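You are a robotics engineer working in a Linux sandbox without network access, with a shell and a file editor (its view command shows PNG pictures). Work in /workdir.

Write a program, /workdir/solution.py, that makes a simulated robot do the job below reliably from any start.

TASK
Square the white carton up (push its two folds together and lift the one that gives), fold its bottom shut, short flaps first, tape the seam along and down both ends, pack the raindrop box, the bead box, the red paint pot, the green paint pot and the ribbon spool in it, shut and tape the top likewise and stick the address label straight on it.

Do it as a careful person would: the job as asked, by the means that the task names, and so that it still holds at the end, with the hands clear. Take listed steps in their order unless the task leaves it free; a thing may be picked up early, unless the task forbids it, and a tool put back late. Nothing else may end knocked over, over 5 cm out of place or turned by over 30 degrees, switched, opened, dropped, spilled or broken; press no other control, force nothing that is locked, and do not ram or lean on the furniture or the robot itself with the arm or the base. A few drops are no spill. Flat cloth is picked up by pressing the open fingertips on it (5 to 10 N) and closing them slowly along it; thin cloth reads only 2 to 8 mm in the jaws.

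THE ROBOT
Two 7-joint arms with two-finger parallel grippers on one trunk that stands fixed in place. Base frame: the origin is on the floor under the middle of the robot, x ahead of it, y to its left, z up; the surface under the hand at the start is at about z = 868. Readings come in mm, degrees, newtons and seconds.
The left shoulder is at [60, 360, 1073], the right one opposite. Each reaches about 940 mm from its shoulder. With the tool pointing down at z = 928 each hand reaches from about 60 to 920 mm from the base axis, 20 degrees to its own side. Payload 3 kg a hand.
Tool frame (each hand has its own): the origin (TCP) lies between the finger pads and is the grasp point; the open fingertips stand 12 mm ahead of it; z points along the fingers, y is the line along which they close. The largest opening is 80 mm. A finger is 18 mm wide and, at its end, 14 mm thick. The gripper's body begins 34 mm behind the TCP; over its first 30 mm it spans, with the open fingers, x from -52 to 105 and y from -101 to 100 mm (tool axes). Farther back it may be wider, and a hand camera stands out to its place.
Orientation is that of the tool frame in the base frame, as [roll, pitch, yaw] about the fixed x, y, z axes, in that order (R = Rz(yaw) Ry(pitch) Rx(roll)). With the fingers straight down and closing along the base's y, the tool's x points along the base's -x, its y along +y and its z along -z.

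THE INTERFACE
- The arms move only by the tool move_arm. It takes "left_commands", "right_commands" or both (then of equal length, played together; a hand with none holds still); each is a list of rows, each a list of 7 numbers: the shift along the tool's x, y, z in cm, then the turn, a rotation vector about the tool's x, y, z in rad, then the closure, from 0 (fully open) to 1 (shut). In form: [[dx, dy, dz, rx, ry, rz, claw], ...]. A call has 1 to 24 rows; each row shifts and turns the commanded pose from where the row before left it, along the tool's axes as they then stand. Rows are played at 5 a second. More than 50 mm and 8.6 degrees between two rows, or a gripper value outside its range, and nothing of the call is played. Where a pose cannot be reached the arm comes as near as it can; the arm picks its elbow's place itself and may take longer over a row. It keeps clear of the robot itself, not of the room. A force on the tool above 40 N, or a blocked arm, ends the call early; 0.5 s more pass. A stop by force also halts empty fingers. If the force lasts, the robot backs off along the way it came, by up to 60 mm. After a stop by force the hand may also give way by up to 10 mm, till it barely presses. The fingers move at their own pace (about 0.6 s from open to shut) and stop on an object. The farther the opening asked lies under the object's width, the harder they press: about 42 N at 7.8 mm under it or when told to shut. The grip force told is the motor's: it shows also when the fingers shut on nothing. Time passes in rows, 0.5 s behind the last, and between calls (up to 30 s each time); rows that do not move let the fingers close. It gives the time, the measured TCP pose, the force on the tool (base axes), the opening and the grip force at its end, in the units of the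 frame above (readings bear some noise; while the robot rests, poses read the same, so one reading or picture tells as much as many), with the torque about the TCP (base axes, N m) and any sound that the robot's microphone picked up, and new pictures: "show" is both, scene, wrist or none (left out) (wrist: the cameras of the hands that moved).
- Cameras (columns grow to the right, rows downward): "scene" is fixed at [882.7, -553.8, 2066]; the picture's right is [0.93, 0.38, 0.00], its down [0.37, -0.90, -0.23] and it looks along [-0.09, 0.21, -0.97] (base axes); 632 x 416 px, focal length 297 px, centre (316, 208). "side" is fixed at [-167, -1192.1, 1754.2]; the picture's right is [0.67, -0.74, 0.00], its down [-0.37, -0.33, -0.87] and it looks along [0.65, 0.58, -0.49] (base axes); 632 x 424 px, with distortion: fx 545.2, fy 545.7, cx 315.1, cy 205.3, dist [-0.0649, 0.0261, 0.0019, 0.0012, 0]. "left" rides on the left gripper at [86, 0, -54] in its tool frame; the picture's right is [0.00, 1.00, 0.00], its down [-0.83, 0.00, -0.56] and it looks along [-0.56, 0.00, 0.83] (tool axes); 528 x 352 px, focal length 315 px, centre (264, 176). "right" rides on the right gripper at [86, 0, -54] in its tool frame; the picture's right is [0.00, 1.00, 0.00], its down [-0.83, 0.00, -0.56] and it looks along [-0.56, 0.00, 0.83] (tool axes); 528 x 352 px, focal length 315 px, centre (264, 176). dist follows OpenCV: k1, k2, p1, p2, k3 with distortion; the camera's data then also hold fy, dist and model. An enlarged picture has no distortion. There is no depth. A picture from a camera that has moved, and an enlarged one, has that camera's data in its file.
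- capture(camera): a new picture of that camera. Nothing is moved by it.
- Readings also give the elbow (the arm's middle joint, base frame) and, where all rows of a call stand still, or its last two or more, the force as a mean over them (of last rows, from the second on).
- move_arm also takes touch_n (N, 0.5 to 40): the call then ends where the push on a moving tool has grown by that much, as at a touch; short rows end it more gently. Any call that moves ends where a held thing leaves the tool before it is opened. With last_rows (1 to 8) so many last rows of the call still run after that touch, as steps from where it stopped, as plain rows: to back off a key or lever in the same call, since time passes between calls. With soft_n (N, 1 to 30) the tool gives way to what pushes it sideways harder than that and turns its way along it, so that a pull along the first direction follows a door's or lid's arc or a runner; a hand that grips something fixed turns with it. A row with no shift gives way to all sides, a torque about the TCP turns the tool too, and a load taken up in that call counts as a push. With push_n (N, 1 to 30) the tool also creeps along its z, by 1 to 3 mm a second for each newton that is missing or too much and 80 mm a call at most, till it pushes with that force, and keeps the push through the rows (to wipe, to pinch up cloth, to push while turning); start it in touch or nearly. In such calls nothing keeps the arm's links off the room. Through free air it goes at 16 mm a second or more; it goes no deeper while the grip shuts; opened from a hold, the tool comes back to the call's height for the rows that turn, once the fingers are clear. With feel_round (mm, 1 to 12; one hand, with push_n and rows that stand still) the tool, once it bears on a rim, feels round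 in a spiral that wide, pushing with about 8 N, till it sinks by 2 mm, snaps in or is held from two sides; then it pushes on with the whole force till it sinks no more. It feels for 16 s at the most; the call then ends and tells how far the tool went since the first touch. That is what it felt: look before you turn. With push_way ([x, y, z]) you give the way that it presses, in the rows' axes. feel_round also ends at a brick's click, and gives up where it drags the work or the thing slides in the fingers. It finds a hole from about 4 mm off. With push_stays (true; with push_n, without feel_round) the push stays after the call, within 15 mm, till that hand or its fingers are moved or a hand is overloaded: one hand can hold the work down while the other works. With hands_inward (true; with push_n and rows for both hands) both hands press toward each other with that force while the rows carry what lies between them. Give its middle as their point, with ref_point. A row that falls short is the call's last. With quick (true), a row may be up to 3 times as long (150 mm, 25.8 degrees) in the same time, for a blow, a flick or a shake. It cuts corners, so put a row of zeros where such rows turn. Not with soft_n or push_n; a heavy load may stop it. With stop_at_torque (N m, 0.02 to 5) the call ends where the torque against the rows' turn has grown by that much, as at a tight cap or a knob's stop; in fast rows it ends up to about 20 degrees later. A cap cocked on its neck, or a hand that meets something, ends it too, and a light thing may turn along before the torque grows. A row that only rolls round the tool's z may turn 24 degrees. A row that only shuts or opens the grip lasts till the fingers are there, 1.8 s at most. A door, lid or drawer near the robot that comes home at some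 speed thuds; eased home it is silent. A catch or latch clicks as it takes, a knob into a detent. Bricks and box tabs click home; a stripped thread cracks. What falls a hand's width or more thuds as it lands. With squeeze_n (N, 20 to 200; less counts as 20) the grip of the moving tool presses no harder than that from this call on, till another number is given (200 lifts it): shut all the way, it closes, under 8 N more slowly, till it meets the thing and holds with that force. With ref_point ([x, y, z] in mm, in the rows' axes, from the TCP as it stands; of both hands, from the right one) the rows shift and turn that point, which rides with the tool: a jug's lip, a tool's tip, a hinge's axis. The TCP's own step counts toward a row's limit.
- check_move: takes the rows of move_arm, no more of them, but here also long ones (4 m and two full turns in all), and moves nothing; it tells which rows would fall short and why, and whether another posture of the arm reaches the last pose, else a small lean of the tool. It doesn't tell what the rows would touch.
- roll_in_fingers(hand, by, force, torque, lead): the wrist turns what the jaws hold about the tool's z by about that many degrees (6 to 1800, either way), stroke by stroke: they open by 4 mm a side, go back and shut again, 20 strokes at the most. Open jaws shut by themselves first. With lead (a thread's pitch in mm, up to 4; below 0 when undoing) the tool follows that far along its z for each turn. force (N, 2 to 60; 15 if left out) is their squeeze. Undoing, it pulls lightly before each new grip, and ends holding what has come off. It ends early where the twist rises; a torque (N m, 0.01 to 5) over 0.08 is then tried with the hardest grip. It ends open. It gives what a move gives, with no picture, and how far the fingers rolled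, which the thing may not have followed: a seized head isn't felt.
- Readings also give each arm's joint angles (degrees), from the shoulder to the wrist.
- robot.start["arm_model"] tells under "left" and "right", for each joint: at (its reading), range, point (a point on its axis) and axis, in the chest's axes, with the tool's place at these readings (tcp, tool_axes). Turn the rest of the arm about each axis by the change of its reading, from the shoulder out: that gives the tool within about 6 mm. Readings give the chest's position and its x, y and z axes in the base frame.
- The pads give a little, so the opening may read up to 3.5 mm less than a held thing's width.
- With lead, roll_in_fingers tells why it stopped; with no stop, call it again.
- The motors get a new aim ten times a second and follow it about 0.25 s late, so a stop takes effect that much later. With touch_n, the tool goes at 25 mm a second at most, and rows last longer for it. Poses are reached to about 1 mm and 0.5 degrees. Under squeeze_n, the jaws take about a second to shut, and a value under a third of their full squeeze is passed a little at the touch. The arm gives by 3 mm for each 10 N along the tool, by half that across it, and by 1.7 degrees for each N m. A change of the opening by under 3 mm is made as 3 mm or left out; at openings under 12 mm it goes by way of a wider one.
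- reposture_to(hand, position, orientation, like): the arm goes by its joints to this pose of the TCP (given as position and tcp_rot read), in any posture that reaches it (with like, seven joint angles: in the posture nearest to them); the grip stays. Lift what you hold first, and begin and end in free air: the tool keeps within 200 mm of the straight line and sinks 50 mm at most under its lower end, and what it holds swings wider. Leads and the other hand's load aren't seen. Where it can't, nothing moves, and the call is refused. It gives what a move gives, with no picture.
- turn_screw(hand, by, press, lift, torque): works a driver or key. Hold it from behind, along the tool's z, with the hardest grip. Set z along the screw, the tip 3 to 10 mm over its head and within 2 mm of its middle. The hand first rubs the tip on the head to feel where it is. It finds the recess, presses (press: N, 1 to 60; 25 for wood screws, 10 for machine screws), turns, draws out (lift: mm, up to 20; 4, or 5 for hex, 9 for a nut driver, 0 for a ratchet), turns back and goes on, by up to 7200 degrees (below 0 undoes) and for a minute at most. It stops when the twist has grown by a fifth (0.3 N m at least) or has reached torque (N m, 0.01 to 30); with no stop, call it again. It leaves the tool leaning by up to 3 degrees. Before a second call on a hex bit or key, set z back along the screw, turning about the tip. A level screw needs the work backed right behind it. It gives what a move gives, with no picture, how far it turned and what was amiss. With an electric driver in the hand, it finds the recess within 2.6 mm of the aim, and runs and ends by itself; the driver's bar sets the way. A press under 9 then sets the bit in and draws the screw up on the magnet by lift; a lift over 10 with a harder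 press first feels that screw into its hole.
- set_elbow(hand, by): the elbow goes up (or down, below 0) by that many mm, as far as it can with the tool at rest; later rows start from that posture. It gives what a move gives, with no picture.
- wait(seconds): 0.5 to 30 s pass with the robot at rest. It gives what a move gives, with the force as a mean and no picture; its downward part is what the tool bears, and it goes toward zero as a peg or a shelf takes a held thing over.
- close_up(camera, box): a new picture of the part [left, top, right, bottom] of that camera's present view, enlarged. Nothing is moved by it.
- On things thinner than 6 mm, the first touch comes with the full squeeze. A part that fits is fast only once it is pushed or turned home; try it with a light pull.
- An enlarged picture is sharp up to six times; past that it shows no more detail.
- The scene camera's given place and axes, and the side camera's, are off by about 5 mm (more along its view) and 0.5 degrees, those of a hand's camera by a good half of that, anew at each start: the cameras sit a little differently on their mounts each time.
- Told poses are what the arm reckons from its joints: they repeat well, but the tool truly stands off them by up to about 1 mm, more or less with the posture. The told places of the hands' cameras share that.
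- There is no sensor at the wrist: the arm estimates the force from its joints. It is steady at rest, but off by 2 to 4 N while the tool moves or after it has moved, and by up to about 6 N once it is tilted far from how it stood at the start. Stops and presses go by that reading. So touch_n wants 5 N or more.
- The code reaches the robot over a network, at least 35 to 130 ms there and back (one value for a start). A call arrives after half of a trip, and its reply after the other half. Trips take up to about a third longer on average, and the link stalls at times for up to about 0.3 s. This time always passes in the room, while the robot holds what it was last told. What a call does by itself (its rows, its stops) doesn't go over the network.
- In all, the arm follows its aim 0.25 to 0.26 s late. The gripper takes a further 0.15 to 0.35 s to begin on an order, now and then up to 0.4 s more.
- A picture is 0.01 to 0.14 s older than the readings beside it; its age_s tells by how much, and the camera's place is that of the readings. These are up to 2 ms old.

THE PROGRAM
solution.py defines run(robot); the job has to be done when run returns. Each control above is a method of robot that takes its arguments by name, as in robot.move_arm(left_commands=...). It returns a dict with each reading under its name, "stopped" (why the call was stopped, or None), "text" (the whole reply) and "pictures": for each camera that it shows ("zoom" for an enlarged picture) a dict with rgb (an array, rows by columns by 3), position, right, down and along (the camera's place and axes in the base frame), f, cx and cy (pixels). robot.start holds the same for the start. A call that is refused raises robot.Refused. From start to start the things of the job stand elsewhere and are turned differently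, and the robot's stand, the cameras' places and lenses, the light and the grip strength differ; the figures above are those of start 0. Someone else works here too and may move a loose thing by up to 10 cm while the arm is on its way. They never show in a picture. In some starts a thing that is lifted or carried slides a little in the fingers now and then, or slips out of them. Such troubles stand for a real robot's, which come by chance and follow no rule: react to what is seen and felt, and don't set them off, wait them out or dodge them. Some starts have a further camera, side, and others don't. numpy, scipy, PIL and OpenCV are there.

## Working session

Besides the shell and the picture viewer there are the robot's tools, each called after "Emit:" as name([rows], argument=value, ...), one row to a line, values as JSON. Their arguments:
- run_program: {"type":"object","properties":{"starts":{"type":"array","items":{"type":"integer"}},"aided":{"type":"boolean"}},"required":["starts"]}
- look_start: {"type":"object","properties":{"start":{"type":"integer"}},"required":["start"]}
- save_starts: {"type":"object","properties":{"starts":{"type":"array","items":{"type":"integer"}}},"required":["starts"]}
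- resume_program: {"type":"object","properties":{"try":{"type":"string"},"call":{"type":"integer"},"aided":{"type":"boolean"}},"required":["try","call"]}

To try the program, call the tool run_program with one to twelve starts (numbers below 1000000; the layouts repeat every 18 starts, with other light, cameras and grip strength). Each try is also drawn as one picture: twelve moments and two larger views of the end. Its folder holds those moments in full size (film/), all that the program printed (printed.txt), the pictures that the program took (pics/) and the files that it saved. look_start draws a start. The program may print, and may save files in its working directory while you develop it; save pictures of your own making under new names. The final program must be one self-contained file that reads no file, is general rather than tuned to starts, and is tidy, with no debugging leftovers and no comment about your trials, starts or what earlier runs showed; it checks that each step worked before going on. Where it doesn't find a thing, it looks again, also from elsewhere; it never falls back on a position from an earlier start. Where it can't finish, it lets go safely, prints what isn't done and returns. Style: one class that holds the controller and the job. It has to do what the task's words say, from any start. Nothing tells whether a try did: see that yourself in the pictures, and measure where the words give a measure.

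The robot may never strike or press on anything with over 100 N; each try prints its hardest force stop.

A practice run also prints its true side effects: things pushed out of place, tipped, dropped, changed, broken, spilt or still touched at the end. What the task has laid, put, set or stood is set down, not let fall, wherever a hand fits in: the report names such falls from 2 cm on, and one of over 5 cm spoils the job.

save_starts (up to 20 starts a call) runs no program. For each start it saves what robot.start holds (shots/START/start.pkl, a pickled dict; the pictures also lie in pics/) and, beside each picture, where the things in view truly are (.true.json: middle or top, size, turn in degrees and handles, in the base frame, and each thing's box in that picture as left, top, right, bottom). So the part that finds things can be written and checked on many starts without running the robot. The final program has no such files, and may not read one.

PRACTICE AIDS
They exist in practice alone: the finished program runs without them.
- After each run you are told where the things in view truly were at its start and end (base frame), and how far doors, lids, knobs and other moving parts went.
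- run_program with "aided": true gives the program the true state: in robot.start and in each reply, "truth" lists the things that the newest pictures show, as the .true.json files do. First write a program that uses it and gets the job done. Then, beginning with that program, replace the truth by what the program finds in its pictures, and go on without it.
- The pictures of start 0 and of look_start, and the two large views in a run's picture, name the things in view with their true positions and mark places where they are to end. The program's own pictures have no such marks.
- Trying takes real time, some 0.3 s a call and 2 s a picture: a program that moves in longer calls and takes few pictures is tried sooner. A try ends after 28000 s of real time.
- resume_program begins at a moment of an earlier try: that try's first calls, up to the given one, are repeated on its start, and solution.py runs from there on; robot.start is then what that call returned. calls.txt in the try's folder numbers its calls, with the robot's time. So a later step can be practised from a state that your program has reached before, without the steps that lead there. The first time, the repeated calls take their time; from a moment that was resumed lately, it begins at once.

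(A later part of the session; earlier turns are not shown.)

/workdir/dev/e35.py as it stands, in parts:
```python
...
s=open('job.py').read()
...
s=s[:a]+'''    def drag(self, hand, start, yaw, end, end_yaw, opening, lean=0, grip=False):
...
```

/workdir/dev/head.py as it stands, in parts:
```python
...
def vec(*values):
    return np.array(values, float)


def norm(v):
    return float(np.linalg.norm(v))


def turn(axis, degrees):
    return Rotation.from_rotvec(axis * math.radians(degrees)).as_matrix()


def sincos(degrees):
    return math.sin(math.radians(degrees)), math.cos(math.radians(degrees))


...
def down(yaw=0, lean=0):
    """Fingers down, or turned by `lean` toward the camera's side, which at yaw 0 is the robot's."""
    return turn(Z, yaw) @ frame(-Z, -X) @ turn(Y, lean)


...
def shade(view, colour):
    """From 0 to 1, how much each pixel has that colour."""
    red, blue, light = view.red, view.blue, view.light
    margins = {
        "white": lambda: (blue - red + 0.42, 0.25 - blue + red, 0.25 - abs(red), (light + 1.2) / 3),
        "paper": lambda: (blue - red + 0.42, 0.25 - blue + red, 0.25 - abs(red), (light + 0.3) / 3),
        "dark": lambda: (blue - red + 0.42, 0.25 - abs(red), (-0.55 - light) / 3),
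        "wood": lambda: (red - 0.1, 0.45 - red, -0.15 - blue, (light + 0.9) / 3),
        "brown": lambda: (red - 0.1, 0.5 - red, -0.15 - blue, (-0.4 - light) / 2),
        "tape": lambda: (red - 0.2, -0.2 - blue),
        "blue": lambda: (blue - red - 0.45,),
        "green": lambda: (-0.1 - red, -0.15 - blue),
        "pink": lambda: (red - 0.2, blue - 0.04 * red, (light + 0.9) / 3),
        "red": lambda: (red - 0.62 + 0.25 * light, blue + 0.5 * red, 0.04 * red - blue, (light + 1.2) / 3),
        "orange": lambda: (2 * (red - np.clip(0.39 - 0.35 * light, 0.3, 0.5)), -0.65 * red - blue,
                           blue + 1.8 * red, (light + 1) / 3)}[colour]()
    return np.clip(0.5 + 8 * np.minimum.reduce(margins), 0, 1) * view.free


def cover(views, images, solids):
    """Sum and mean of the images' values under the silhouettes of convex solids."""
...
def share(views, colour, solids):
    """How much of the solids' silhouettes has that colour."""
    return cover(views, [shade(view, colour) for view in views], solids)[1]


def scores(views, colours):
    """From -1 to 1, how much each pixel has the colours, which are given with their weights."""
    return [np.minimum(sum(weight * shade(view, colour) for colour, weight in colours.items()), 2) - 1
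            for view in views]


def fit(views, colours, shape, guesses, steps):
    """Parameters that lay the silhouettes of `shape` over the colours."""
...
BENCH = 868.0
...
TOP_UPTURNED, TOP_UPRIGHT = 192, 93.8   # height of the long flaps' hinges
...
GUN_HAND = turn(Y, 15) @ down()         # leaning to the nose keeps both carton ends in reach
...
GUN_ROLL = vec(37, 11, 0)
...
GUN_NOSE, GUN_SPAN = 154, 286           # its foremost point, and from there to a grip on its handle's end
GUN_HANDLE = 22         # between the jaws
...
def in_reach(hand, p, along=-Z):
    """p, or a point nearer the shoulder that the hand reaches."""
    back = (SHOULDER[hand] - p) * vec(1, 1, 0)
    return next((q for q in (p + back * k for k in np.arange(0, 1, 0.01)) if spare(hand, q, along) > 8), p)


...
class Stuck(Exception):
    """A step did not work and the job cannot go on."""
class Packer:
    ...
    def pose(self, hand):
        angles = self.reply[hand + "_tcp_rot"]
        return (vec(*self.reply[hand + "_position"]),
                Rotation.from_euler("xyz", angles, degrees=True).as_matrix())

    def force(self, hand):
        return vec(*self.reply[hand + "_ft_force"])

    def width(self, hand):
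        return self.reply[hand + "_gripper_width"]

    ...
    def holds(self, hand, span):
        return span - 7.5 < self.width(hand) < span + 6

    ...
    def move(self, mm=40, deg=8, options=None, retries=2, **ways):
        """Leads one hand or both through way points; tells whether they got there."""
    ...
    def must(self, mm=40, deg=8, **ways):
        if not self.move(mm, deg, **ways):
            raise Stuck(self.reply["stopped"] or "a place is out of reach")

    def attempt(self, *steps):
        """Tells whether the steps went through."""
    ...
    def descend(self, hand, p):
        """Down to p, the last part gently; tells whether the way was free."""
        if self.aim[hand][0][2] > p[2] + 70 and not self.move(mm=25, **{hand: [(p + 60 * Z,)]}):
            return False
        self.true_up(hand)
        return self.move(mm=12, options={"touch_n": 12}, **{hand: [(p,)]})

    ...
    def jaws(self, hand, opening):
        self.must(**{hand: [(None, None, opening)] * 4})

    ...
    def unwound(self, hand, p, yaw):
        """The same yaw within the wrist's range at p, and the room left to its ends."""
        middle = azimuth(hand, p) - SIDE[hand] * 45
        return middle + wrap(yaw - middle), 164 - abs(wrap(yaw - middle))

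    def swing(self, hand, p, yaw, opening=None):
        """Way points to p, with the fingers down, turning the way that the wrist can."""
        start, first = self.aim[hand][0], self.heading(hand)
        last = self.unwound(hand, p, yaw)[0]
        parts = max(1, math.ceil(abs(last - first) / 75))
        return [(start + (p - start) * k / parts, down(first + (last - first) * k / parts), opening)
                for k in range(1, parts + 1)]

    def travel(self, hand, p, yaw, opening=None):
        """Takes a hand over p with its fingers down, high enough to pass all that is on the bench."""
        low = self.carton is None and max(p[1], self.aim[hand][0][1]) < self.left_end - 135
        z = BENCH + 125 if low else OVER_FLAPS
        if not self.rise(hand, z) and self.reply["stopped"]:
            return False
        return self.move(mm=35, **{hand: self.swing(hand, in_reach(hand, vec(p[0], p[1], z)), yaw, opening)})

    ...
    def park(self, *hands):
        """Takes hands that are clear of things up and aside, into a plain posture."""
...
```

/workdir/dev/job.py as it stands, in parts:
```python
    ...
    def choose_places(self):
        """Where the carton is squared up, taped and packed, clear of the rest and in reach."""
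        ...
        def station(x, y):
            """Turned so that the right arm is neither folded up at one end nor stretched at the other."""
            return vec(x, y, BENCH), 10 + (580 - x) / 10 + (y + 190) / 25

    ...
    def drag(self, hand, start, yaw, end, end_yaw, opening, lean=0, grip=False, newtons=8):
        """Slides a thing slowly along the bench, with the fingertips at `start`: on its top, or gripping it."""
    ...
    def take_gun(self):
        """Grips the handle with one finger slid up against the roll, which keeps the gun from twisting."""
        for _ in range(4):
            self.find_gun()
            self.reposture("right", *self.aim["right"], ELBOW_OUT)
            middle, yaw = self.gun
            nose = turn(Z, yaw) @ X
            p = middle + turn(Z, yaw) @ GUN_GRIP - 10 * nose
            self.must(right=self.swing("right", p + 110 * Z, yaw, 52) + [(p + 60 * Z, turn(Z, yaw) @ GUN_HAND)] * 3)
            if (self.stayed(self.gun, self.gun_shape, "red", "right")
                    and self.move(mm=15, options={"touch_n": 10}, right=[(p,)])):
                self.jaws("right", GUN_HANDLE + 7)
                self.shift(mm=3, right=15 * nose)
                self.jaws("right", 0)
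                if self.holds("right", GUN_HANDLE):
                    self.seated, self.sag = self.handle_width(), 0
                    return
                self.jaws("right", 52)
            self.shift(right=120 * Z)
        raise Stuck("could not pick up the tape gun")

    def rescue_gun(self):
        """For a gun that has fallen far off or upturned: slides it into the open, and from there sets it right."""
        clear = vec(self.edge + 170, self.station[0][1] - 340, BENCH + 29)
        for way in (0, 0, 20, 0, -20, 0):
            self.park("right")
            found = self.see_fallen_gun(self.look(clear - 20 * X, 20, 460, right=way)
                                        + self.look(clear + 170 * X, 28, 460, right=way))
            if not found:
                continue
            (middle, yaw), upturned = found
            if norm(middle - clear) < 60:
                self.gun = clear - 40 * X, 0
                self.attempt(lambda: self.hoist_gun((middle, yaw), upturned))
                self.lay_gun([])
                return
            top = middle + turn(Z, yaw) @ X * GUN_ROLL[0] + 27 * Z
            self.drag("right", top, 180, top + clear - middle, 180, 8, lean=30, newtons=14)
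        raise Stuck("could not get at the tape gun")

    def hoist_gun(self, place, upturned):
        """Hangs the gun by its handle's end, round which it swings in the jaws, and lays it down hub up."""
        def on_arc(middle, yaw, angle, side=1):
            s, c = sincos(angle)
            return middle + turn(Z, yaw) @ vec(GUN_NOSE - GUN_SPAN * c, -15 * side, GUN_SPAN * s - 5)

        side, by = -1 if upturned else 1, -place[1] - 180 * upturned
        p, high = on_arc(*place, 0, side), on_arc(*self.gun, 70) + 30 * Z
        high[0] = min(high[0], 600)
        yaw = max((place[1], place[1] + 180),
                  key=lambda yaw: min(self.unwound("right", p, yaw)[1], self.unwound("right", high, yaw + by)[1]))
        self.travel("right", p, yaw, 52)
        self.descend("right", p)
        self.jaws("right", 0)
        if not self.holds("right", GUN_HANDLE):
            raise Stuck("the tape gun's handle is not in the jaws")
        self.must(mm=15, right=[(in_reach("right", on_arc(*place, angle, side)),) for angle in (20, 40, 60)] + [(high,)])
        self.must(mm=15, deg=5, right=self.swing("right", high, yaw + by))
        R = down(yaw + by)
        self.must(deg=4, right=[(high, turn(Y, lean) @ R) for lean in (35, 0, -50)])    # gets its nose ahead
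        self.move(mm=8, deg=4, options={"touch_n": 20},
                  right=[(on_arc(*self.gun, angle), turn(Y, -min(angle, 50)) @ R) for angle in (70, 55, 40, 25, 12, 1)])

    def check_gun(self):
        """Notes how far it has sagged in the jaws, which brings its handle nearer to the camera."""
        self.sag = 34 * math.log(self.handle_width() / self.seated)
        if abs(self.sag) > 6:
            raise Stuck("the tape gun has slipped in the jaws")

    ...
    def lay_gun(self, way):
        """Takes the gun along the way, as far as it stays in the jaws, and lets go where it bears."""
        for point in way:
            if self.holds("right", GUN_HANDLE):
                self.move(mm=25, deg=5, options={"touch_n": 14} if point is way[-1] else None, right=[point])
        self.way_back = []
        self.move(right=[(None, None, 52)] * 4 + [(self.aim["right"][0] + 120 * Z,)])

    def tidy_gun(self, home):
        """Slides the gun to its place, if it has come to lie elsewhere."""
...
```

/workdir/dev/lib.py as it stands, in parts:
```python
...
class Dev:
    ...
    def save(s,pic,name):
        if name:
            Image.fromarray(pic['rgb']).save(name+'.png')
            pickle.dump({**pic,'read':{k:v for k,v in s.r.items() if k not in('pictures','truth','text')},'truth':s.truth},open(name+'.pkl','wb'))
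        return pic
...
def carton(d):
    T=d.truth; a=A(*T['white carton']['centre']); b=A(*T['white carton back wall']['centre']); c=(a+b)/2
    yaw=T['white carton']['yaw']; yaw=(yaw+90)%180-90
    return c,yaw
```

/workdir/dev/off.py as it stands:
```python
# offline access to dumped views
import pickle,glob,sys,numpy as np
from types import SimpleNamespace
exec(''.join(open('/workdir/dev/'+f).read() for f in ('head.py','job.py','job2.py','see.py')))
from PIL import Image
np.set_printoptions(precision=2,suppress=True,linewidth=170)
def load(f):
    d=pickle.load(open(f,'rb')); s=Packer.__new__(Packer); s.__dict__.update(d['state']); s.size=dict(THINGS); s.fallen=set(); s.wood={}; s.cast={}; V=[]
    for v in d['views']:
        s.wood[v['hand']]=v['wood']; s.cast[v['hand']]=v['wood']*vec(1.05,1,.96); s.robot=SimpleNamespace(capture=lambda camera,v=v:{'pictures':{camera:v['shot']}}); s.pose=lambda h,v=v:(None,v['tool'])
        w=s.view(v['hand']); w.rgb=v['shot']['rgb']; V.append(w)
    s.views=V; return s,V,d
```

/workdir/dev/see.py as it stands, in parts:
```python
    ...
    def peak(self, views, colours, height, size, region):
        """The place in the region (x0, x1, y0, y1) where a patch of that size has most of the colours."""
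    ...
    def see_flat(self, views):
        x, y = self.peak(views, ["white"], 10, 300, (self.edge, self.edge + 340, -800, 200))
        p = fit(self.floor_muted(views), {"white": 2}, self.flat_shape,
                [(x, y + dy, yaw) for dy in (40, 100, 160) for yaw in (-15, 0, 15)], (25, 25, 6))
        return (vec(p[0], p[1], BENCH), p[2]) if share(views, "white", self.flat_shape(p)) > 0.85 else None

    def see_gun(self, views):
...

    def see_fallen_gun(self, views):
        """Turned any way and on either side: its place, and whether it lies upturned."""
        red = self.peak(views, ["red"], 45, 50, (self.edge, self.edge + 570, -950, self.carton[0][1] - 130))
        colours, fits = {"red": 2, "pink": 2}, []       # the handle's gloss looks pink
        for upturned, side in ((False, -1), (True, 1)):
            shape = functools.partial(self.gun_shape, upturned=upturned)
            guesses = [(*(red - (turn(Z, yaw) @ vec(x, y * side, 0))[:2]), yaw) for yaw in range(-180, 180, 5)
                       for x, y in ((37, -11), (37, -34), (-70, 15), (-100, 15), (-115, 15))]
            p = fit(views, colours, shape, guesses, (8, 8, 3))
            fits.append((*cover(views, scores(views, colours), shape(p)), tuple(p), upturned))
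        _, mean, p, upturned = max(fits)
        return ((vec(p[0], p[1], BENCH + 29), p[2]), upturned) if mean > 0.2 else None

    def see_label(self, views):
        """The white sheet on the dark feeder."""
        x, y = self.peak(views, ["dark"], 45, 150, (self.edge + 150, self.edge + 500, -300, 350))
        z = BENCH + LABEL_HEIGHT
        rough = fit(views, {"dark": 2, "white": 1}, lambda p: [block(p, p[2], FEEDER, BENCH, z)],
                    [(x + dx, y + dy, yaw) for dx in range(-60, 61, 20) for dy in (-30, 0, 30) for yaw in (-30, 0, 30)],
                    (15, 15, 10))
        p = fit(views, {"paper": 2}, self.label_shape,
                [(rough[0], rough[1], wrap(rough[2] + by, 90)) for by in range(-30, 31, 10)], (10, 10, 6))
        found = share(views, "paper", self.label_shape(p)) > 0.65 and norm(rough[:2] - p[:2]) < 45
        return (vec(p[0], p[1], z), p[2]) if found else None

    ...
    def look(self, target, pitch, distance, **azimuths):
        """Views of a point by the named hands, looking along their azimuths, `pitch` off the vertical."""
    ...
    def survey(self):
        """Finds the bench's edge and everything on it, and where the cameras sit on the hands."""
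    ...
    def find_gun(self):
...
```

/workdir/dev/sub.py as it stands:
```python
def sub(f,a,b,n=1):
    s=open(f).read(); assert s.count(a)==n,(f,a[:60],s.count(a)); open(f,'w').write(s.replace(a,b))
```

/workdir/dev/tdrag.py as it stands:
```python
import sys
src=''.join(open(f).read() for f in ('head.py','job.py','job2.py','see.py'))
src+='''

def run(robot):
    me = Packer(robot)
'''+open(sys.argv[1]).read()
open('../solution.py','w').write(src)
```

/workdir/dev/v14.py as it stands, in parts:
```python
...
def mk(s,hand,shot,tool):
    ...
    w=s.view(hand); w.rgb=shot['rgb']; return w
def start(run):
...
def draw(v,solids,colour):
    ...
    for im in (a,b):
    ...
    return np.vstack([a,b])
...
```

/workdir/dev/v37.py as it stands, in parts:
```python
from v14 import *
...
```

```bash
cd /workdir; head -24 runs/143_start14017/printed.txt; ls runs/143_start14017/pics | grep png | tr '\n' ' '; python3 - <<'E'
from PIL import Image
import glob
ims=[]
for run,sl in (('143_start14017',slice(8,12)),('143_start8',slice(8,12))):
    fs=[f for f in sorted(glob.glob(f'runs/{run}/pics/*_right.png')) if '000_' not in f]
    print(fs[sl]); ims+=[Image.open(f).convert('RGB').resize((474,316)) for f in fs[sl]]
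for run in ('143_start14017','143_start8'):
    fs=sorted(glob.glob(f'runs/{run}/film/*')); ims+=[Image.open(f).convert('RGB').resize((474,316)) for f in (fs[3],fs[-1])]
W=Image.new('RGB',(474*4,316*3))
for i,m in enumerate(ims): W.paste(m,(474*(i%4),316*(i//4)))
W.save('pics/s.png')
E
```

```text
14.1 True  [ 613. -530. 1125.] [ 1. -0. -0.] 79.9 0.0
home (array([ 671., -519.,  897.]), np.float64(10.324568977421443)) 474.0 (array([622., -85., 868.]), 10.0)
15.5 True  [ 544. -557. 1112.] [ 2. -0. -0.] 51.8 0.1
17.5 True  [ 544. -557.  952.] [1. 0. 0.] 51.8 0.0
20.4 True  [ 544. -558.  892.] [ 2. -1.  0.] 51.8 0.1
22.2 True  [ 544. -558.  892.] [ 2. -1.  0.] 22.0 39.7
29.1 True  [ 600. -574. 1190.] [ 1. -0. -5.] 22.0 40.3
37.5 True  [ 602. -573. 1192.] [ 2. -1. -4.] 22.0 39.8
45.1 True  [ 600. -574. 1191.] [ 2. -1. -4.] 22.0 40.5
64.6 True  [ 509. -573.  899.] [-0.  0.  4.] 22.0 39.8
67.9 True  [ 508. -573. 1017.] [ 1. -0. -2.] 51.8 0.0
RESCUE
74.2 True  [ 608. -530. 1125.] [ 0. -0. -1.] 79.9 0.0
76.1 True  [ 563. -538. 1236.] [ 1. -1.  0.] 79.9 0.1
77.8 True  [ 573. -563. 1236.] [ 1.  0. -1.] 79.9 0.1
80.0 True  [ 563. -510. 1236.] [ 2.  0. -0.] 79.9 0.1
81.5 True  [ 380. -479. 1230.] [ 2.  1. -0.] 79.9 0.1
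85.6 True  [ 546. -425. 1266.] [ 1.  1. -0.] 79.9 0.1
87.4 True  [ 686. -425. 1252.] [ 3.  1. -0.] 79.9 0.1
seen None
90.7 True  [ 381. -480. 1230.] [ 1. -0. -0.] 79.9 0.0
93.4 True  [ 546. -426. 1267.] [ 2. -0. -1.] 79.9 0.1
95.2 True  [ 685. -426. 1252.] [ 1. -0.  1.] 79.9 0.0
seen None
000_left.png 000_right.png 000_scene.png 000_side.png 004_left.png 005_right.png 007_left.png 008_right.png 010_left.png 011_right.png 014_right.png 039_right.png 041_right.png 043_right.png 046_right.png 051_right.png 053_right.png 057_right.png 059_right.png 063_right.png 065_right.png 069_right.png 071_right.png 075_right.png 077_right.png 111_right.png 113_right.png 115_right.png 118_right.png 120_right.png 122_right.png 126_right.png 128_right.png 131_right.png 133_right.png 137_right.png 139_right.png 143_right.png 145_right.png 148_right.png 150_right.png 182_right.png 184_right.png ['runs/143_start14017/pics/051_right.png', 'runs/143_start14017/pics/053_right.png', 'runs/143_start14017/pics/057_right.png', 'runs/143_start14017/pics/059_right.png']
['runs/143_start8/pics/045_right.png', 'runs/143_start8/pics/048_right.png', 'runs/143_start8/pics/050_right.png', 'runs/143_start8/pics/055_right.png']
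```

View /workdir/pics/s.png

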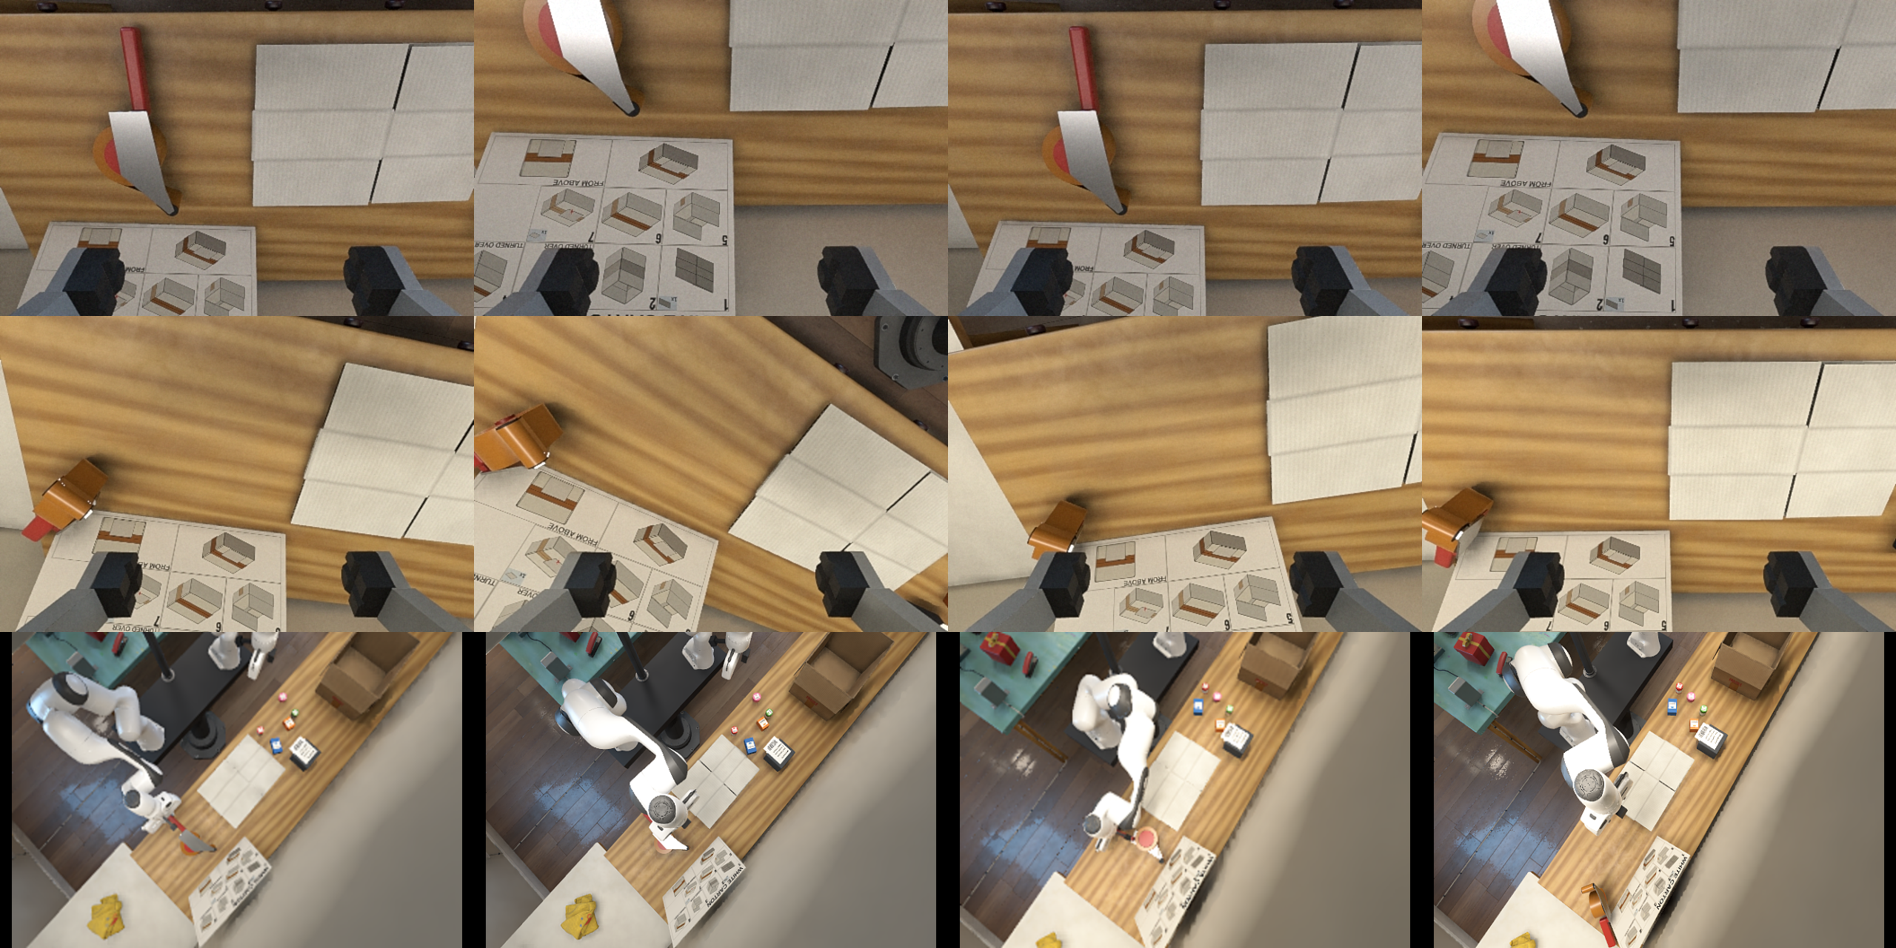

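```bash
cd /workdir/dev; cat > v38.py <<'E'
from v14 import *
np.set_printoptions(precision=1,suppress=True)
s,P,names,V=start('143_start14017')
s.flat, s.gun, s.label = s.see_flat(V), s.see_gun(V), s.see_label(V); s.choose_places()
s.carton=s.station; s.top=TOP_UPRIGHT
ims=[]
for ns in (('051_right','053_right'),('063_right','065_right'),('075_right','077_right')):
    W=[mk(s,*P[n]) for n in ns]
    print(s.peak(W, ["red"], 45, 50, (s.edge, s.edge + 570, -950, s.carton[0][1] - 130)))
    print(s.see_fallen_gun(W))
    c={"red": 2, "pink": 2}; shape=functools.partial(s.gun_shape,upturned=True)
    p=fit(W,c,shape,[(641,-590,0)],(8,8,3)); print(p,cover(W,scores(W,c),shape(p)))
    ims+=[draw(v,shape(p),'red') for v in W]
Image.fromarray(np.hstack(ims[:3])).save('/workdir/pics/s.png')
E
python3 v38.py
```

```text
[ 573. -566.]
None
[ 644.5 -591.4   -0.9] (161.05969899892807, 0.06291394492145627)
[ 687. -629.]
None
[ 642.4 -590.4   -0.5] (212.70242059230804, 0.1260832368656242)
[ 519. -560.]
((array([ 471.4, -528.5,  897. ]), np.float64(11.530544897159182)), True)
[ 643.9 -592.6   -1.2] (431.4309343695641, 0.2039862573851367)
```

View /workdir/pics/s.png

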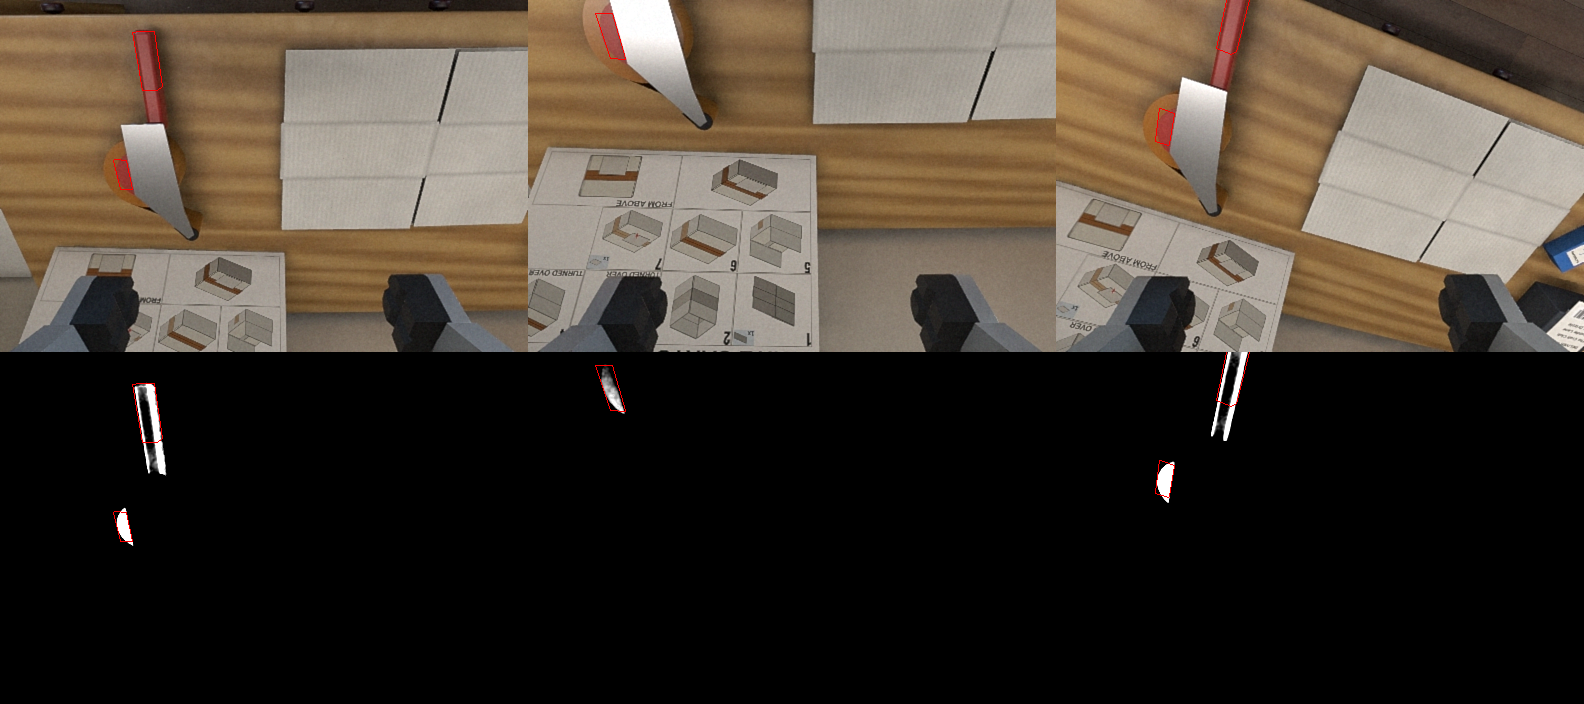

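```bash
cd /workdir/dev; cat > e44.py <<'E'
from sub import sub
sub('head.py','''        "orange": lambda''','''        "glossy red": lambda: (red - 0.2, red + blue - 0.18, (light + 1.2) / 3),
        "orange": lambda''')
sub('see.py','''        red = self.peak(views, ["red"], 45, 50, (self.edge, self.edge + 570, -950, self.carton[0][1] - 130))
        colours, fits = {"red": 2, "pink": 2}, []       # the handle's gloss looks pink
''','''        red = self.peak(views, ["glossy red"], 40, 50, (self.edge + 20, self.edge + 570, -950, self.carton[0][1] - 130))
        colours, fits = {"glossy red": 2}, []
''')
sub('see.py','''((37, -11), (37, -34), (-70, 15), (-100, 15), (-115, 15))]''','''((37, -11), (37, -34), *((x, 15) for x in range(-135, -44, 15)))]''')
E
python3 e44.py; sed -i 's/c={"red": 2, "pink": 2}/c={"glossy red": 2}/; s/,'"'red'"')/,"glossy red")/' v37.py v38.py; python3 v37.py; time python3 v38.py
```

```text
[ 865. -518.]
((array([ 782.1, -511.4,  897. ]), np.float64(-171.18790174220823)), True)
[ 782.2 -511.5  188.8] (498.52138090133667, 0.7131922473552742)
[ 868. -515.]
((array([ 781.1, -512.9,  897. ]), np.float64(-171.35103553445123)), True)
[ 781.1 -512.8  188.8] (563.7680344581604, 0.7691241943494684)
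[ 573. -566.]
((array([ 644. , -591.6,  897. ]), np.float64(-1.0284415506356015)), True)
[ 644.  -591.6   -1. ] (2224.909127473831, 0.8687657662920075)
[ 687. -629.]
((array([ 454.3, -586.1,  897. ]), np.float64(179.58891098602368)), False)
[ 648.1 -589.7   -0.5] (1650.0362169742587, 0.8992022980786151)
[ 519. -560.]
((array([ 644.6, -593. ,  897. ]), np.float64(-1.2413359472916177)), True)
[ 643.5 -592.9   -1.1] (1854.4655466079712, 0.8609403651847591)
real	0m5.066s
user	0m4.934s
sys	0m0.083s
```

View /workdir/pics/s.png

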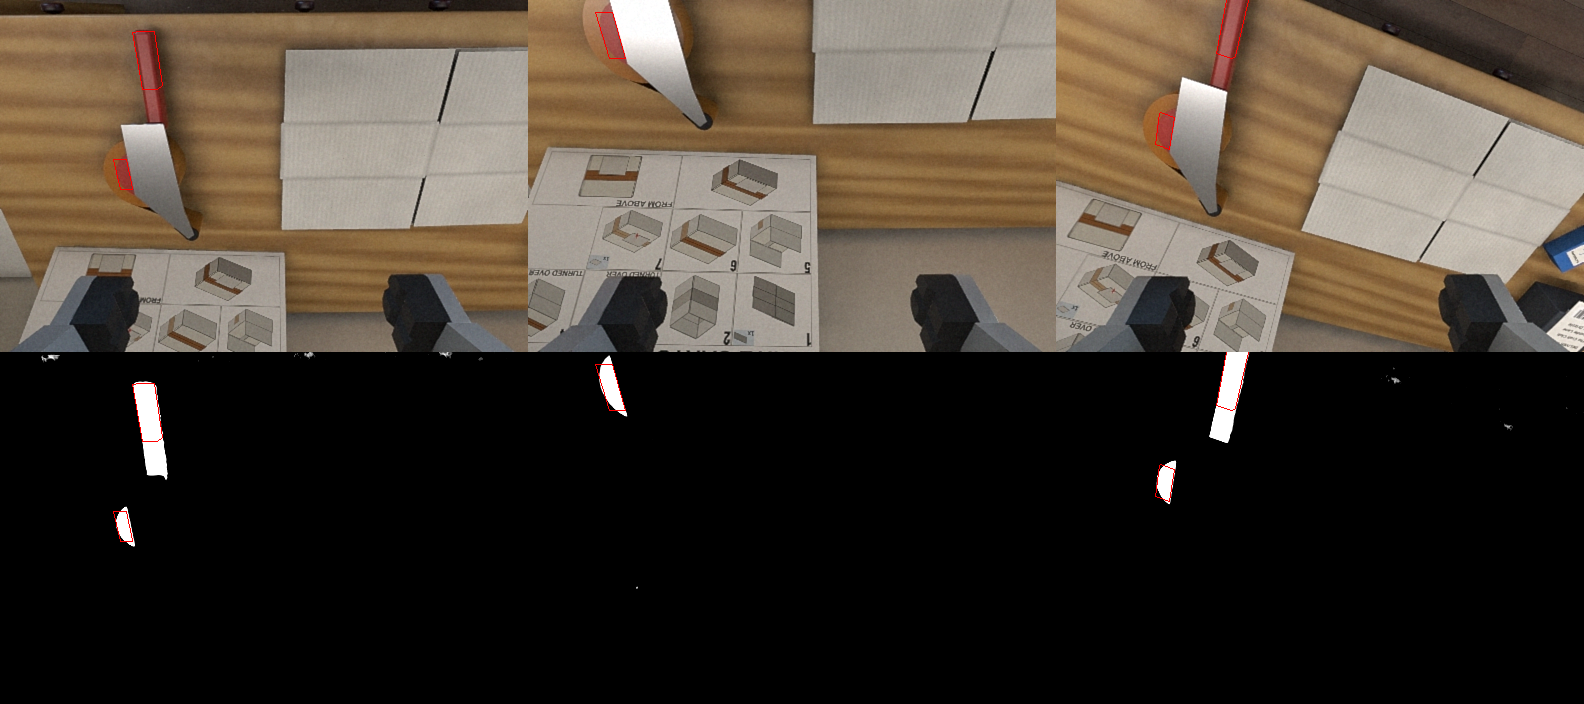

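```bash
cd /workdir/dev; cat > e45.py <<'E'
from sub import sub
s=open('see.py').read()
a=s.index('    def see_fallen_gun'); b=s.index('    def see_label')
s=s[:a]+'''    def see_fallen_gun(self, views):
        """Turned any way and on either side: its place, and whether it lies upturned."""
        colour, fits = "glossy red", []
        red = self.peak(views, [colour], 40, 50, (self.edge + 20, self.edge + 570, -950, self.carton[0][1] - 130))
        parts = (37, -11), (37, -34), *((x, 15) for x in range(-135, -44, 15))
        for upturned, side in ((False, -1), (True, 1)):
            shape = functools.partial(self.gun_shape, upturned=upturned)
            guesses = [(*(red - (turn(Z, yaw) @ vec(x, y * side, 0))[:2]), yaw)
                       for yaw in range(-180, 180, 5) for x, y in parts]
            p = fit(views, {colour: 2}, shape, guesses, (8, 8, 3))
            if all(share(views, colour, [solid]) > 0.6 for solid in shape(p)):
                fits.append((cover(views, scores(views, {colour: 2}), shape(p))[0], tuple(p), upturned))
        if not fits:
            return None
        _, (x, y, yaw), upturned = max(fits)
        return (vec(x, y, BENCH + 29), yaw), upturned

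'''+s[b:]
open('see.py','w').write(s)
s=open('job.py').read()
a=s.index('    def rescue_gun'); b=s.index('    def check_gun')
s=s[:a]+'''    def rescue_gun(self):
        """For a gun that has fallen far off or upturned: slides it into the open, and from there sets it right."""
        clear = vec(self.edge + 170, self.station[0][1] - 340, BENCH + 29)
        for way in (0, 0, 20, 0, -20, 0):
            self.park("right")
            found = self.see_fallen_gun(self.look(clear - 20 * X, 20, 460, right=way)
                                        + self.look(clear + 170 * X, 28, 460, right=way))
            if not found:
                continue
            (middle, yaw), upturned = found
            if norm(middle - clear) < 60:
                self.gun = clear - 30 * X, 0
                self.hoist_gun((middle, yaw), upturned)
                return
            top = middle + turn(Z, yaw) @ X * GUN_ROLL[0] + 27 * Z
            self.drag("right", top, 180, top + clear - middle, 180, 8, lean=30, newtons=14)
        raise Stuck("could not get at the tape gun")

    def hoist_gun(self, place, upturned):
        """Hangs the gun by its handle's end, round which it swings in the jaws, and lays it down hub up."""
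        def on_arc(middle, yaw, angle, side=1):
            s, c = sincos(angle)
            return middle + turn(Z, yaw) @ vec(GUN_NOSE - GUN_SPAN * c, -15 * side, GUN_SPAN * s - 5)

        side, by = -1 if upturned else 1, -place[1] - 180 * upturned
        p = on_arc(*place, 0, side)
        high = in_reach("right", on_arc(*self.gun, 70) + 30 * Z, down(0, 40) @ Z)
        yaw = max((place[1], place[1] + 180),
                  key=lambda yaw: min(self.unwound("right", p, yaw)[1], self.unwound("right", high, yaw + by)[1]))
        self.travel("right", p, yaw, 52)
        if self.descend("right", p):
            self.jaws("right", 0)
        if self.holds("right", GUN_HANDLE):
            self.move(mm=15, right=[(in_reach("right", on_arc(*place, a, side)),) for a in (20, 40, 60)] + [(high,)])
        R = down(yaw + by)
        nose_ahead = [(high, turn(Y, lean) @ R) for lean in (35, -50)]
        self.lay_gun(self.swing("right", high, yaw + by) + nose_ahead
                     + [(on_arc(*self.gun, a), turn(Y, -min(a, 50)) @ R) for a in (70, 55, 40, 25, 10, 0)])

'''+s[b:]
open('job.py','w').write(s)
sub('job.py','''            self.must(right=self.swing("right", p + 110 * Z, yaw, 52) + [(p + 60 * Z, turn(Z, yaw) @ GUN_HAND)] * 3)
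''','''            way = self.swing("right", p + 110 * Z, yaw, 52) + [(p + 60 * Z, turn(Z, yaw) @ GUN_HAND)] * 3
            if not self.move(right=way):
                self.rescue_gun()
                continue
''')
E
python3 e45.py; python3 v37.py; python3 v38.py
cat > body11.txt <<'E'
    np.set_printoptions(precision=0, suppress=True)
    me.survey(); me.choose_places()
    me.carton, me.top = me.station, TOP_UPRIGHT
    plain = me.move
    def logged(*a, **k):
        out = plain(*a, **k)
        if not out: print(me.reply["time_s"], out, (me.reply["stopped"] or "")[:70], me.pose("right")[0], me.force("right"), me.width("right"), me.reply["right_grip_force"])
        return out
    me.move = logged
    fallen = me.see_fallen_gun
    def seen(views):
        out = fallen(views); print(me.reply["time_s"], "seen", out); return out
    me.see_fallen_gun = seen
    me.find_gun()
    home = me.gun
    print("home", home, me.edge, me.station)
    # throw it over: lay it down upturned
    me.gun = home[0] - 30 * X - 20 * Y, 0
    me.attempt(lambda: me.hoist_gun((home[0] + turn(Z, home[1]) @ vec(0, -30, 0), home[1]), True))
    me.gun = home
    print("RESCUE")
    print(me.attempt(me.find_gun), me.gun)
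    print(me.attempt(lambda: me.tidy_gun(home)), me.gun)
E
python3 tdrag.py body11.txt
```

```text
[ 865. -518.]
((array([ 782.1, -511.4,  897. ]), np.float64(-171.18790174220823)), True)
[ 782.2 -511.5  188.8] (498.52138090133667, 0.7131922473552742)
[ 868. -515.]
((array([ 781.1, -512.9,  897. ]), np.float64(-171.35103553445123)), True)
[ 781.1 -512.8  188.8] (563.7680344581604, 0.7691241943494684)
[ 573. -566.]
((array([ 644. , -591.6,  897. ]), np.float64(-1.0284415506356015)), True)
[ 644.  -591.6   -1. ] (2224.909127473831, 0.8687657662920075)
[ 687. -629.]
None
[ 648.1 -589.7   -0.5] (1650.0362169742587, 0.8992022980786151)
[ 519. -560.]
((array([ 644.6, -593. ,  897. ]), np.float64(-1.2413359472916177)), True)
[ 643.5 -592.9   -1.1] (1854.4655466079712, 0.8609403651847591)
```

Emit:
run_program(starts=[14009,14017,8])

```text
start 14009: the program ran to its end; ended at 212 s after 112 calls; force stops 0; side effects: none; picture: runs/144_start14009/film.png
truly, at the start (base frame, mm): white carton middle [557.0, -238.0, 870.0], turned -89.0 degrees; raindrop box middle [563.0, -57.0, 884.0], turned 42.0 degrees; white carton inside top [518.0, -239.0, 971.0], turned -89.0 degrees; bead box middle [551.0, 173.0, 885.0], turned 36.0 degrees; red paint pot middle [422.0, -64.0, 890.0], turned -17.0 degrees; green paint pot middle [499.0, 43.0, 890.0], turned 160.0 degrees; ribbon spool middle [631.0, 45.0, 881.0], turned 176.0 degrees; address label middle [730.0, 12.0, 943.0], turned -106.0 degrees; white carton back wall middle [563.0, -438.0, 881.0], turned to 178.0 degrees (shut 90.0, open 0.0); white carton back bottom flap middle [466.0, -441.0, 881.0], turned to 0.0 degrees (shut 90.0, open 0.0); white carton back top flap middle [659.0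, -436.0, 881.0], turned to 0.0 degrees (shut 90.0, open 0.0); white carton right bottom flap middle [471.0, -456.0, 873.0], turned to -0.0 degrees (shut 90.0, open 0.0); white carton left wall middle [557.0, -223.0, 877.0], turned to 2.0 degrees (shut 90.0, open 0.0); white carton left bottom flap middle [465.0, -226.0, 877.0], turned to 0.0 degrees (shut 90.0, open 0.0); white carton front bottom flap middle [461.0, -241.0, 870.0], turned to 0.0 degrees (shut 90.0, open 0.0); white carton left top flap middle [649.0, -221.0, 877.0], turned to 0.0 degrees (shut 90.0, open 0.0)
truly, at the end (base frame, mm): white carton middle [541.0, -180.0, 870.0], turned -82.0 degrees; raindrop box middle [557.0, -15.0, 884.0], turned 47.0 degrees; white carton inside top [502.0, -186.0, 971.0], turned -82.0 degrees; bead box middle [551.0, 173.0, 885.0], turned 36.0 degrees; red paint pot middle [422.0, -64.0, 890.0], turned -17.0 degrees; green paint pot middle [499.0, 43.0, 890.0], turned 160.0 degrees; ribbon spool middle [631.0, 45.0, 881.0], turned 176.0 degrees; address label middle [730.0, 12.0, 943.0], turned -106.0 degrees; white carton back bottom flap middle [473.0, -392.0, 880.0], turned to 0.2 degrees (shut 90.0, open 0.0); white carton right bottom flap middle [479.0, -406.0, 873.0], turned to 0.0 degrees (shut 90.0, open 0.0); white carton back wall middle [569.0, -378.0, 881.0], turned to 178.0 degrees (shut 90.0, open 0.0); red tape gun middle [567.0, -633.0, 897.0], turned 14.0 degrees
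truly, parts that move: white carton back wall turns from 90 (shut) to 0 (open) degrees: 178 at the start, 178 to 178 on the way, 178 at the end; white carton back bottom flap turns from 90 (shut) to 0 (open) degrees: 0 at the start, 0 to 0.2 on the way, 0.2 at the end; white carton back top flap turns from 90 (shut) to 0 (open) degrees: 0 at the start, 0 to 0 on the way, 0 at the end; white carton right bottom flap turns from 90 (shut) to 0 (open) degrees: -0 at the start, -0 to -0 on the way, 0 at the end; white carton left wall turns from 90 (shut) to 0 (open) degrees: 2 at the start, 2 to 2 on the way, 2 at the end; white carton left bottom flap turns from 90 (shut) to 0 (open) degrees: 0 at the start, 0 to 0 on the way, 0 at the end; white carton front bottom flap turns from 90 (shut) to 0 (open) degrees: 0 at the start, 0 to 0 on the way, 0 at the end; white carton left top flap turns from 90 (shut) to 0 (open) degrees: 0 at the start, 0 to 0 on the way, 0 at the end
home (array([ 564., -634.,  897.]), np.float64(14.03612726908964)) 370.0 (array([ 546., -200.,  868.]), 13.0)
RESCUE
82.7 seen ((array([ 544., -686.,  897.]), np.float64(-0.6344508406934808)), True)
133.0 seen ((array([ 533., -539.,  897.]), np.float64(-0.7007354656438085)), True)
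True (array([ 523., -541.,  897.]), np.float64(-0.4759685935297264))
True (array([ 566., -635.,  897.]), np.float64(14.402249401138091))

start 14017: the program ran to its end; ended at 203 s after 111 calls; force stops 0; side effects: none; picture: runs/144_start14017/film.png
truly, at the start (base frame, mm): white carton middle [660.0, -80.0, 870.0], turned -90.0 degrees; raindrop box middle [681.0, 88.0, 884.0], turned 57.0 degrees; white carton inside top [620.0, -80.0, 971.0], turned -90.0 degrees; bead box middle [653.0, 230.0, 885.0], turned -104.0 degrees; red paint pot middle [560.0, 86.0, 890.0], turned 61.0 degrees; green paint pot middle [641.0, 294.0, 890.0], turned 172.0 degrees; ribbon spool middle [526.0, 324.0, 881.0], turned 68.0 degrees; address label middle [808.0, 150.0, 943.0], turned -90.0 degrees; white carton back bottom flap middle [564.0, -280.0, 881.0], turned to 0.0 degrees (shut 90.0, open 0.0); white carton right bottom flap middle [568.0, -295.0, 873.0], turned to -0.0 degrees (shut 90.0, open 0.0); white carton back wall middle [660.0, -280.0, 881.0], turned to 178.0 degrees (shut 90.0, open 0.0); white carton front bottom flap middle [564.0, -80.0, 870.0], turned to 0.0 degrees (shut 90.0, open 0.0); white carton left bottom flap middle [568.0, -65.0, 877.0], turned to 0.0 degrees (shut 90.0, open 0.0); white carton right wall middle [660.0, -295.0, 873.0], turned to 2.0 degrees (shut 90.0, open 0.0); white carton left wall middle [660.0, -65.0, 877.0], turned to 2.0 degrees (shut 90.0, open 0.0); white carton back top flap middle [756.0, -280.0, 881.0], turned to 0.0 degrees (shut 90.0, open 0.0)
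truly, at the end (base frame, mm): white carton middle [644.0, -66.0, 870.0], turned -82.0 degrees; raindrop box middle [678.0, 97.0, 884.0], turned 59.0 degrees; white carton inside top [605.0, -71.0, 971.0], turned -82.0 degrees; bead box middle [653.0, 230.0, 885.0], turned -104.0 degrees; red paint pot middle [560.0, 86.0, 890.0], turned 61.0 degrees; green paint pot middle [641.0, 294.0, 890.0], turned 172.0 degrees; ribbon spool middle [526.0, 324.0, 881.0], turned 68.0 degrees; address label middle [808.0, 150.0, 943.0], turned -90.0 degrees; white carton back bottom flap middle [576.0, -277.0, 881.0], turned to 0.1 degrees (shut 90.0, open 0.0)
truly, parts that move: white carton back bottom flap turns from 90 (shut) to 0 (open) degrees: 0 at the start, 0 to 0.1 on the way, 0.1 at the end; white carton right bottom flap turns from 90 (shut) to 0 (open) degrees: -0 at the start, -0 to 0.1 on the way, 0.1 at the end; white carton back wall turns from 90 (shut) to 0 (open) degrees: 178 at the start, 178 to 178 on the way, 178 at the end; white carton front bottom flap turns from 90 (shut) to 0 (open) degrees: 0 at the start, 0 to 0 on the way, 0 at the end; white carton left bottom flap turns from 90 (shut) to 0 (open) degrees: 0 at the start, 0 to 0 on the way, 0 at the end; white carton right wall turns from 90 (shut) to 0 (open) degrees: 2 at the start, 2 to 2 on the way, 2 at the end; white carton left wall turns from 90 (shut) to 0 (open) degrees: 2 at the start, 2 to 2 on the way, 2 at the end; white carton back top flap turns from 90 (shut) to 0 (open) degrees: 0 at the start, 0 to 0 on the way, 0 at the end
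home (array([ 671., -518.,  897.]), np.float64(10.701317926906924)) 474.0 (array([622., -85., 868.]), 10.0)
RESCUE
75.0 seen ((array([ 648., -572.,  897.]), np.float64(-0.995933841160494)), True)
121.3 seen ((array([ 638., -423.,  897.]), np.float64(-0.09740332653182361)), True)
True (array([ 619., -428.,  897.]), np.float64(-0.4949645388936328))
True (array([ 675., -520.,  897.]), np.float64(11.370478332748025))

start 8: the program ran to its end; ended at 238 s after 130 calls; force stops 0; side effects: none; picture: runs/144_start8/film.png
truly, at the start (base frame, mm): white carton middle [560.0, -280.0, 870.0], turned -90.0 degrees; raindrop box middle [450.0, 10.0, 884.0], turned -150.0 degrees; white carton inside top [520.0, -280.0, 971.0], turned -90.0 degrees; bead box middle [606.0, -15.0, 885.0], turned -148.0 degrees; red paint pot middle [426.0, 121.0, 890.0], turned 10.0 degrees; green paint pot middle [607.0, 82.0, 890.0], turned 20.0 degrees; ribbon spool middle [508.0, 117.0, 881.0], turned 32.0 degrees; address label middle [708.0, -50.0, 943.0], turned -90.0 degrees; white carton left bottom flap middle [468.0, -265.0, 877.0], turned to 0.0 degrees (shut 90.0, open 0.0); white carton back bottom flap middle [464.0, -480.0, 881.0], turned to 0.0 degrees (shut 90.0, open 0.0); white carton front bottom flap middle [464.0, -280.0, 870.0], turned to 0.0 degrees (shut 90.0, open 0.0); white carton left wall middle [560.0, -265.0, 877.0], turned to 2.0 degrees (shut 90.0, open 0.0); white carton back wall middle [560.0, -480.0, 881.0], turned to 178.0 degrees (shut 90.0, open 0.0); white carton left top flap middle [652.0, -265.0, 877.0], turned to 0.0 degrees (shut 90.0, open 0.0); white carton back top flap middle [656.0, -480.0, 881.0], turned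 to 0.0 degrees (shut 90.0, open 0.0); white carton front top flap middle [656.0, -280.0, 870.0], turned to 0.0 degrees (shut 90.0, open 0.0)
truly, at the end (base frame, mm): white carton middle [545.0, -256.0, 870.0], turned -83.0 degrees; raindrop box middle [450.0, 10.0, 884.0], turned -150.0 degrees; white carton inside top [506.0, -261.0, 971.0], turned -83.0 degrees; bead box middle [606.0, -15.0, 885.0], turned -148.0 degrees; red paint pot middle [426.0, 121.0, 890.0], turned 10.0 degrees; green paint pot middle [607.0, 82.0, 890.0], turned 20.0 degrees; ribbon spool middle [508.0, 117.0, 881.0], turned 32.0 degrees; address label middle [708.0, -50.0, 943.0], turned -90.0 degrees; white carton back bottom flap middle [474.0, -466.0, 881.0], turned to 0.1 degrees (shut 90.0, open 0.0); white carton back wall middle [569.0, -454.0, 881.0], turned to 178.0 degrees (shut 90.0, open 0.0); white carton front bottom flap middle [449.0, -268.0, 870.0], turned to 0.0 degrees (shut 90.0, open 0.0); white carton left bottom flap middle [451.0, -252.0, 877.0], turned to 0.0 degrees (shut 90.0, open 0.0)
truly, parts that move: white carton left bottom flap turns from 90 (shut) to 0 (open) degrees: 0 at the start, 0 to 0 on the way, 0 at the end; white carton back bottom flap turns from 90 (shut) to 0 (open) degrees: 0 at the start, 0 to 0.1 on the way, 0.1 at the end; white carton front bottom flap turns from 90 (shut) to 0 (open) degrees: 0 at the start, 0 to 0 on the way, 0 at the end; white carton left wall turns from 90 (shut) to 0 (open) degrees: 2 at the start, 2 to 2 on the way, 2 at the end; white carton back wall turns from 90 (shut) to 0 (open) degrees: 178 at the start, 178 to 178 on the way, 178 at the end; white carton left top flap turns from 90 (shut) to 0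 (open) degrees: 0 at the start, 0 to 0 on the way, 0 at the end; white carton back top flap turns from 90 (shut) to 0 (open) degrees: 0 at the start, 0 to 0 on the way, 0 at the end; white carton front top flap turns from 90 (shut) to 0 (open) degrees: 0 at the start, 0 to 0 on the way, 0 at the end
home (array([ 570., -717.,  897.]), np.float64(10.358261110589408)) 372.0 (array([ 530., -270.,  868.]), 11.8)
RESCUE
107.7 seen ((array([ 550., -768.,  897.]), np.float64(-0.6915312158847808)), True)
156.8 seen ((array([ 538., -612.,  897.]), np.float64(-1.325377493194538)), True)
True (array([ 523., -612.,  897.]), np.float64(-0.4757279978990276))
True (array([ 574., -719.,  897.]), np.float64(10.599056096545935))
```

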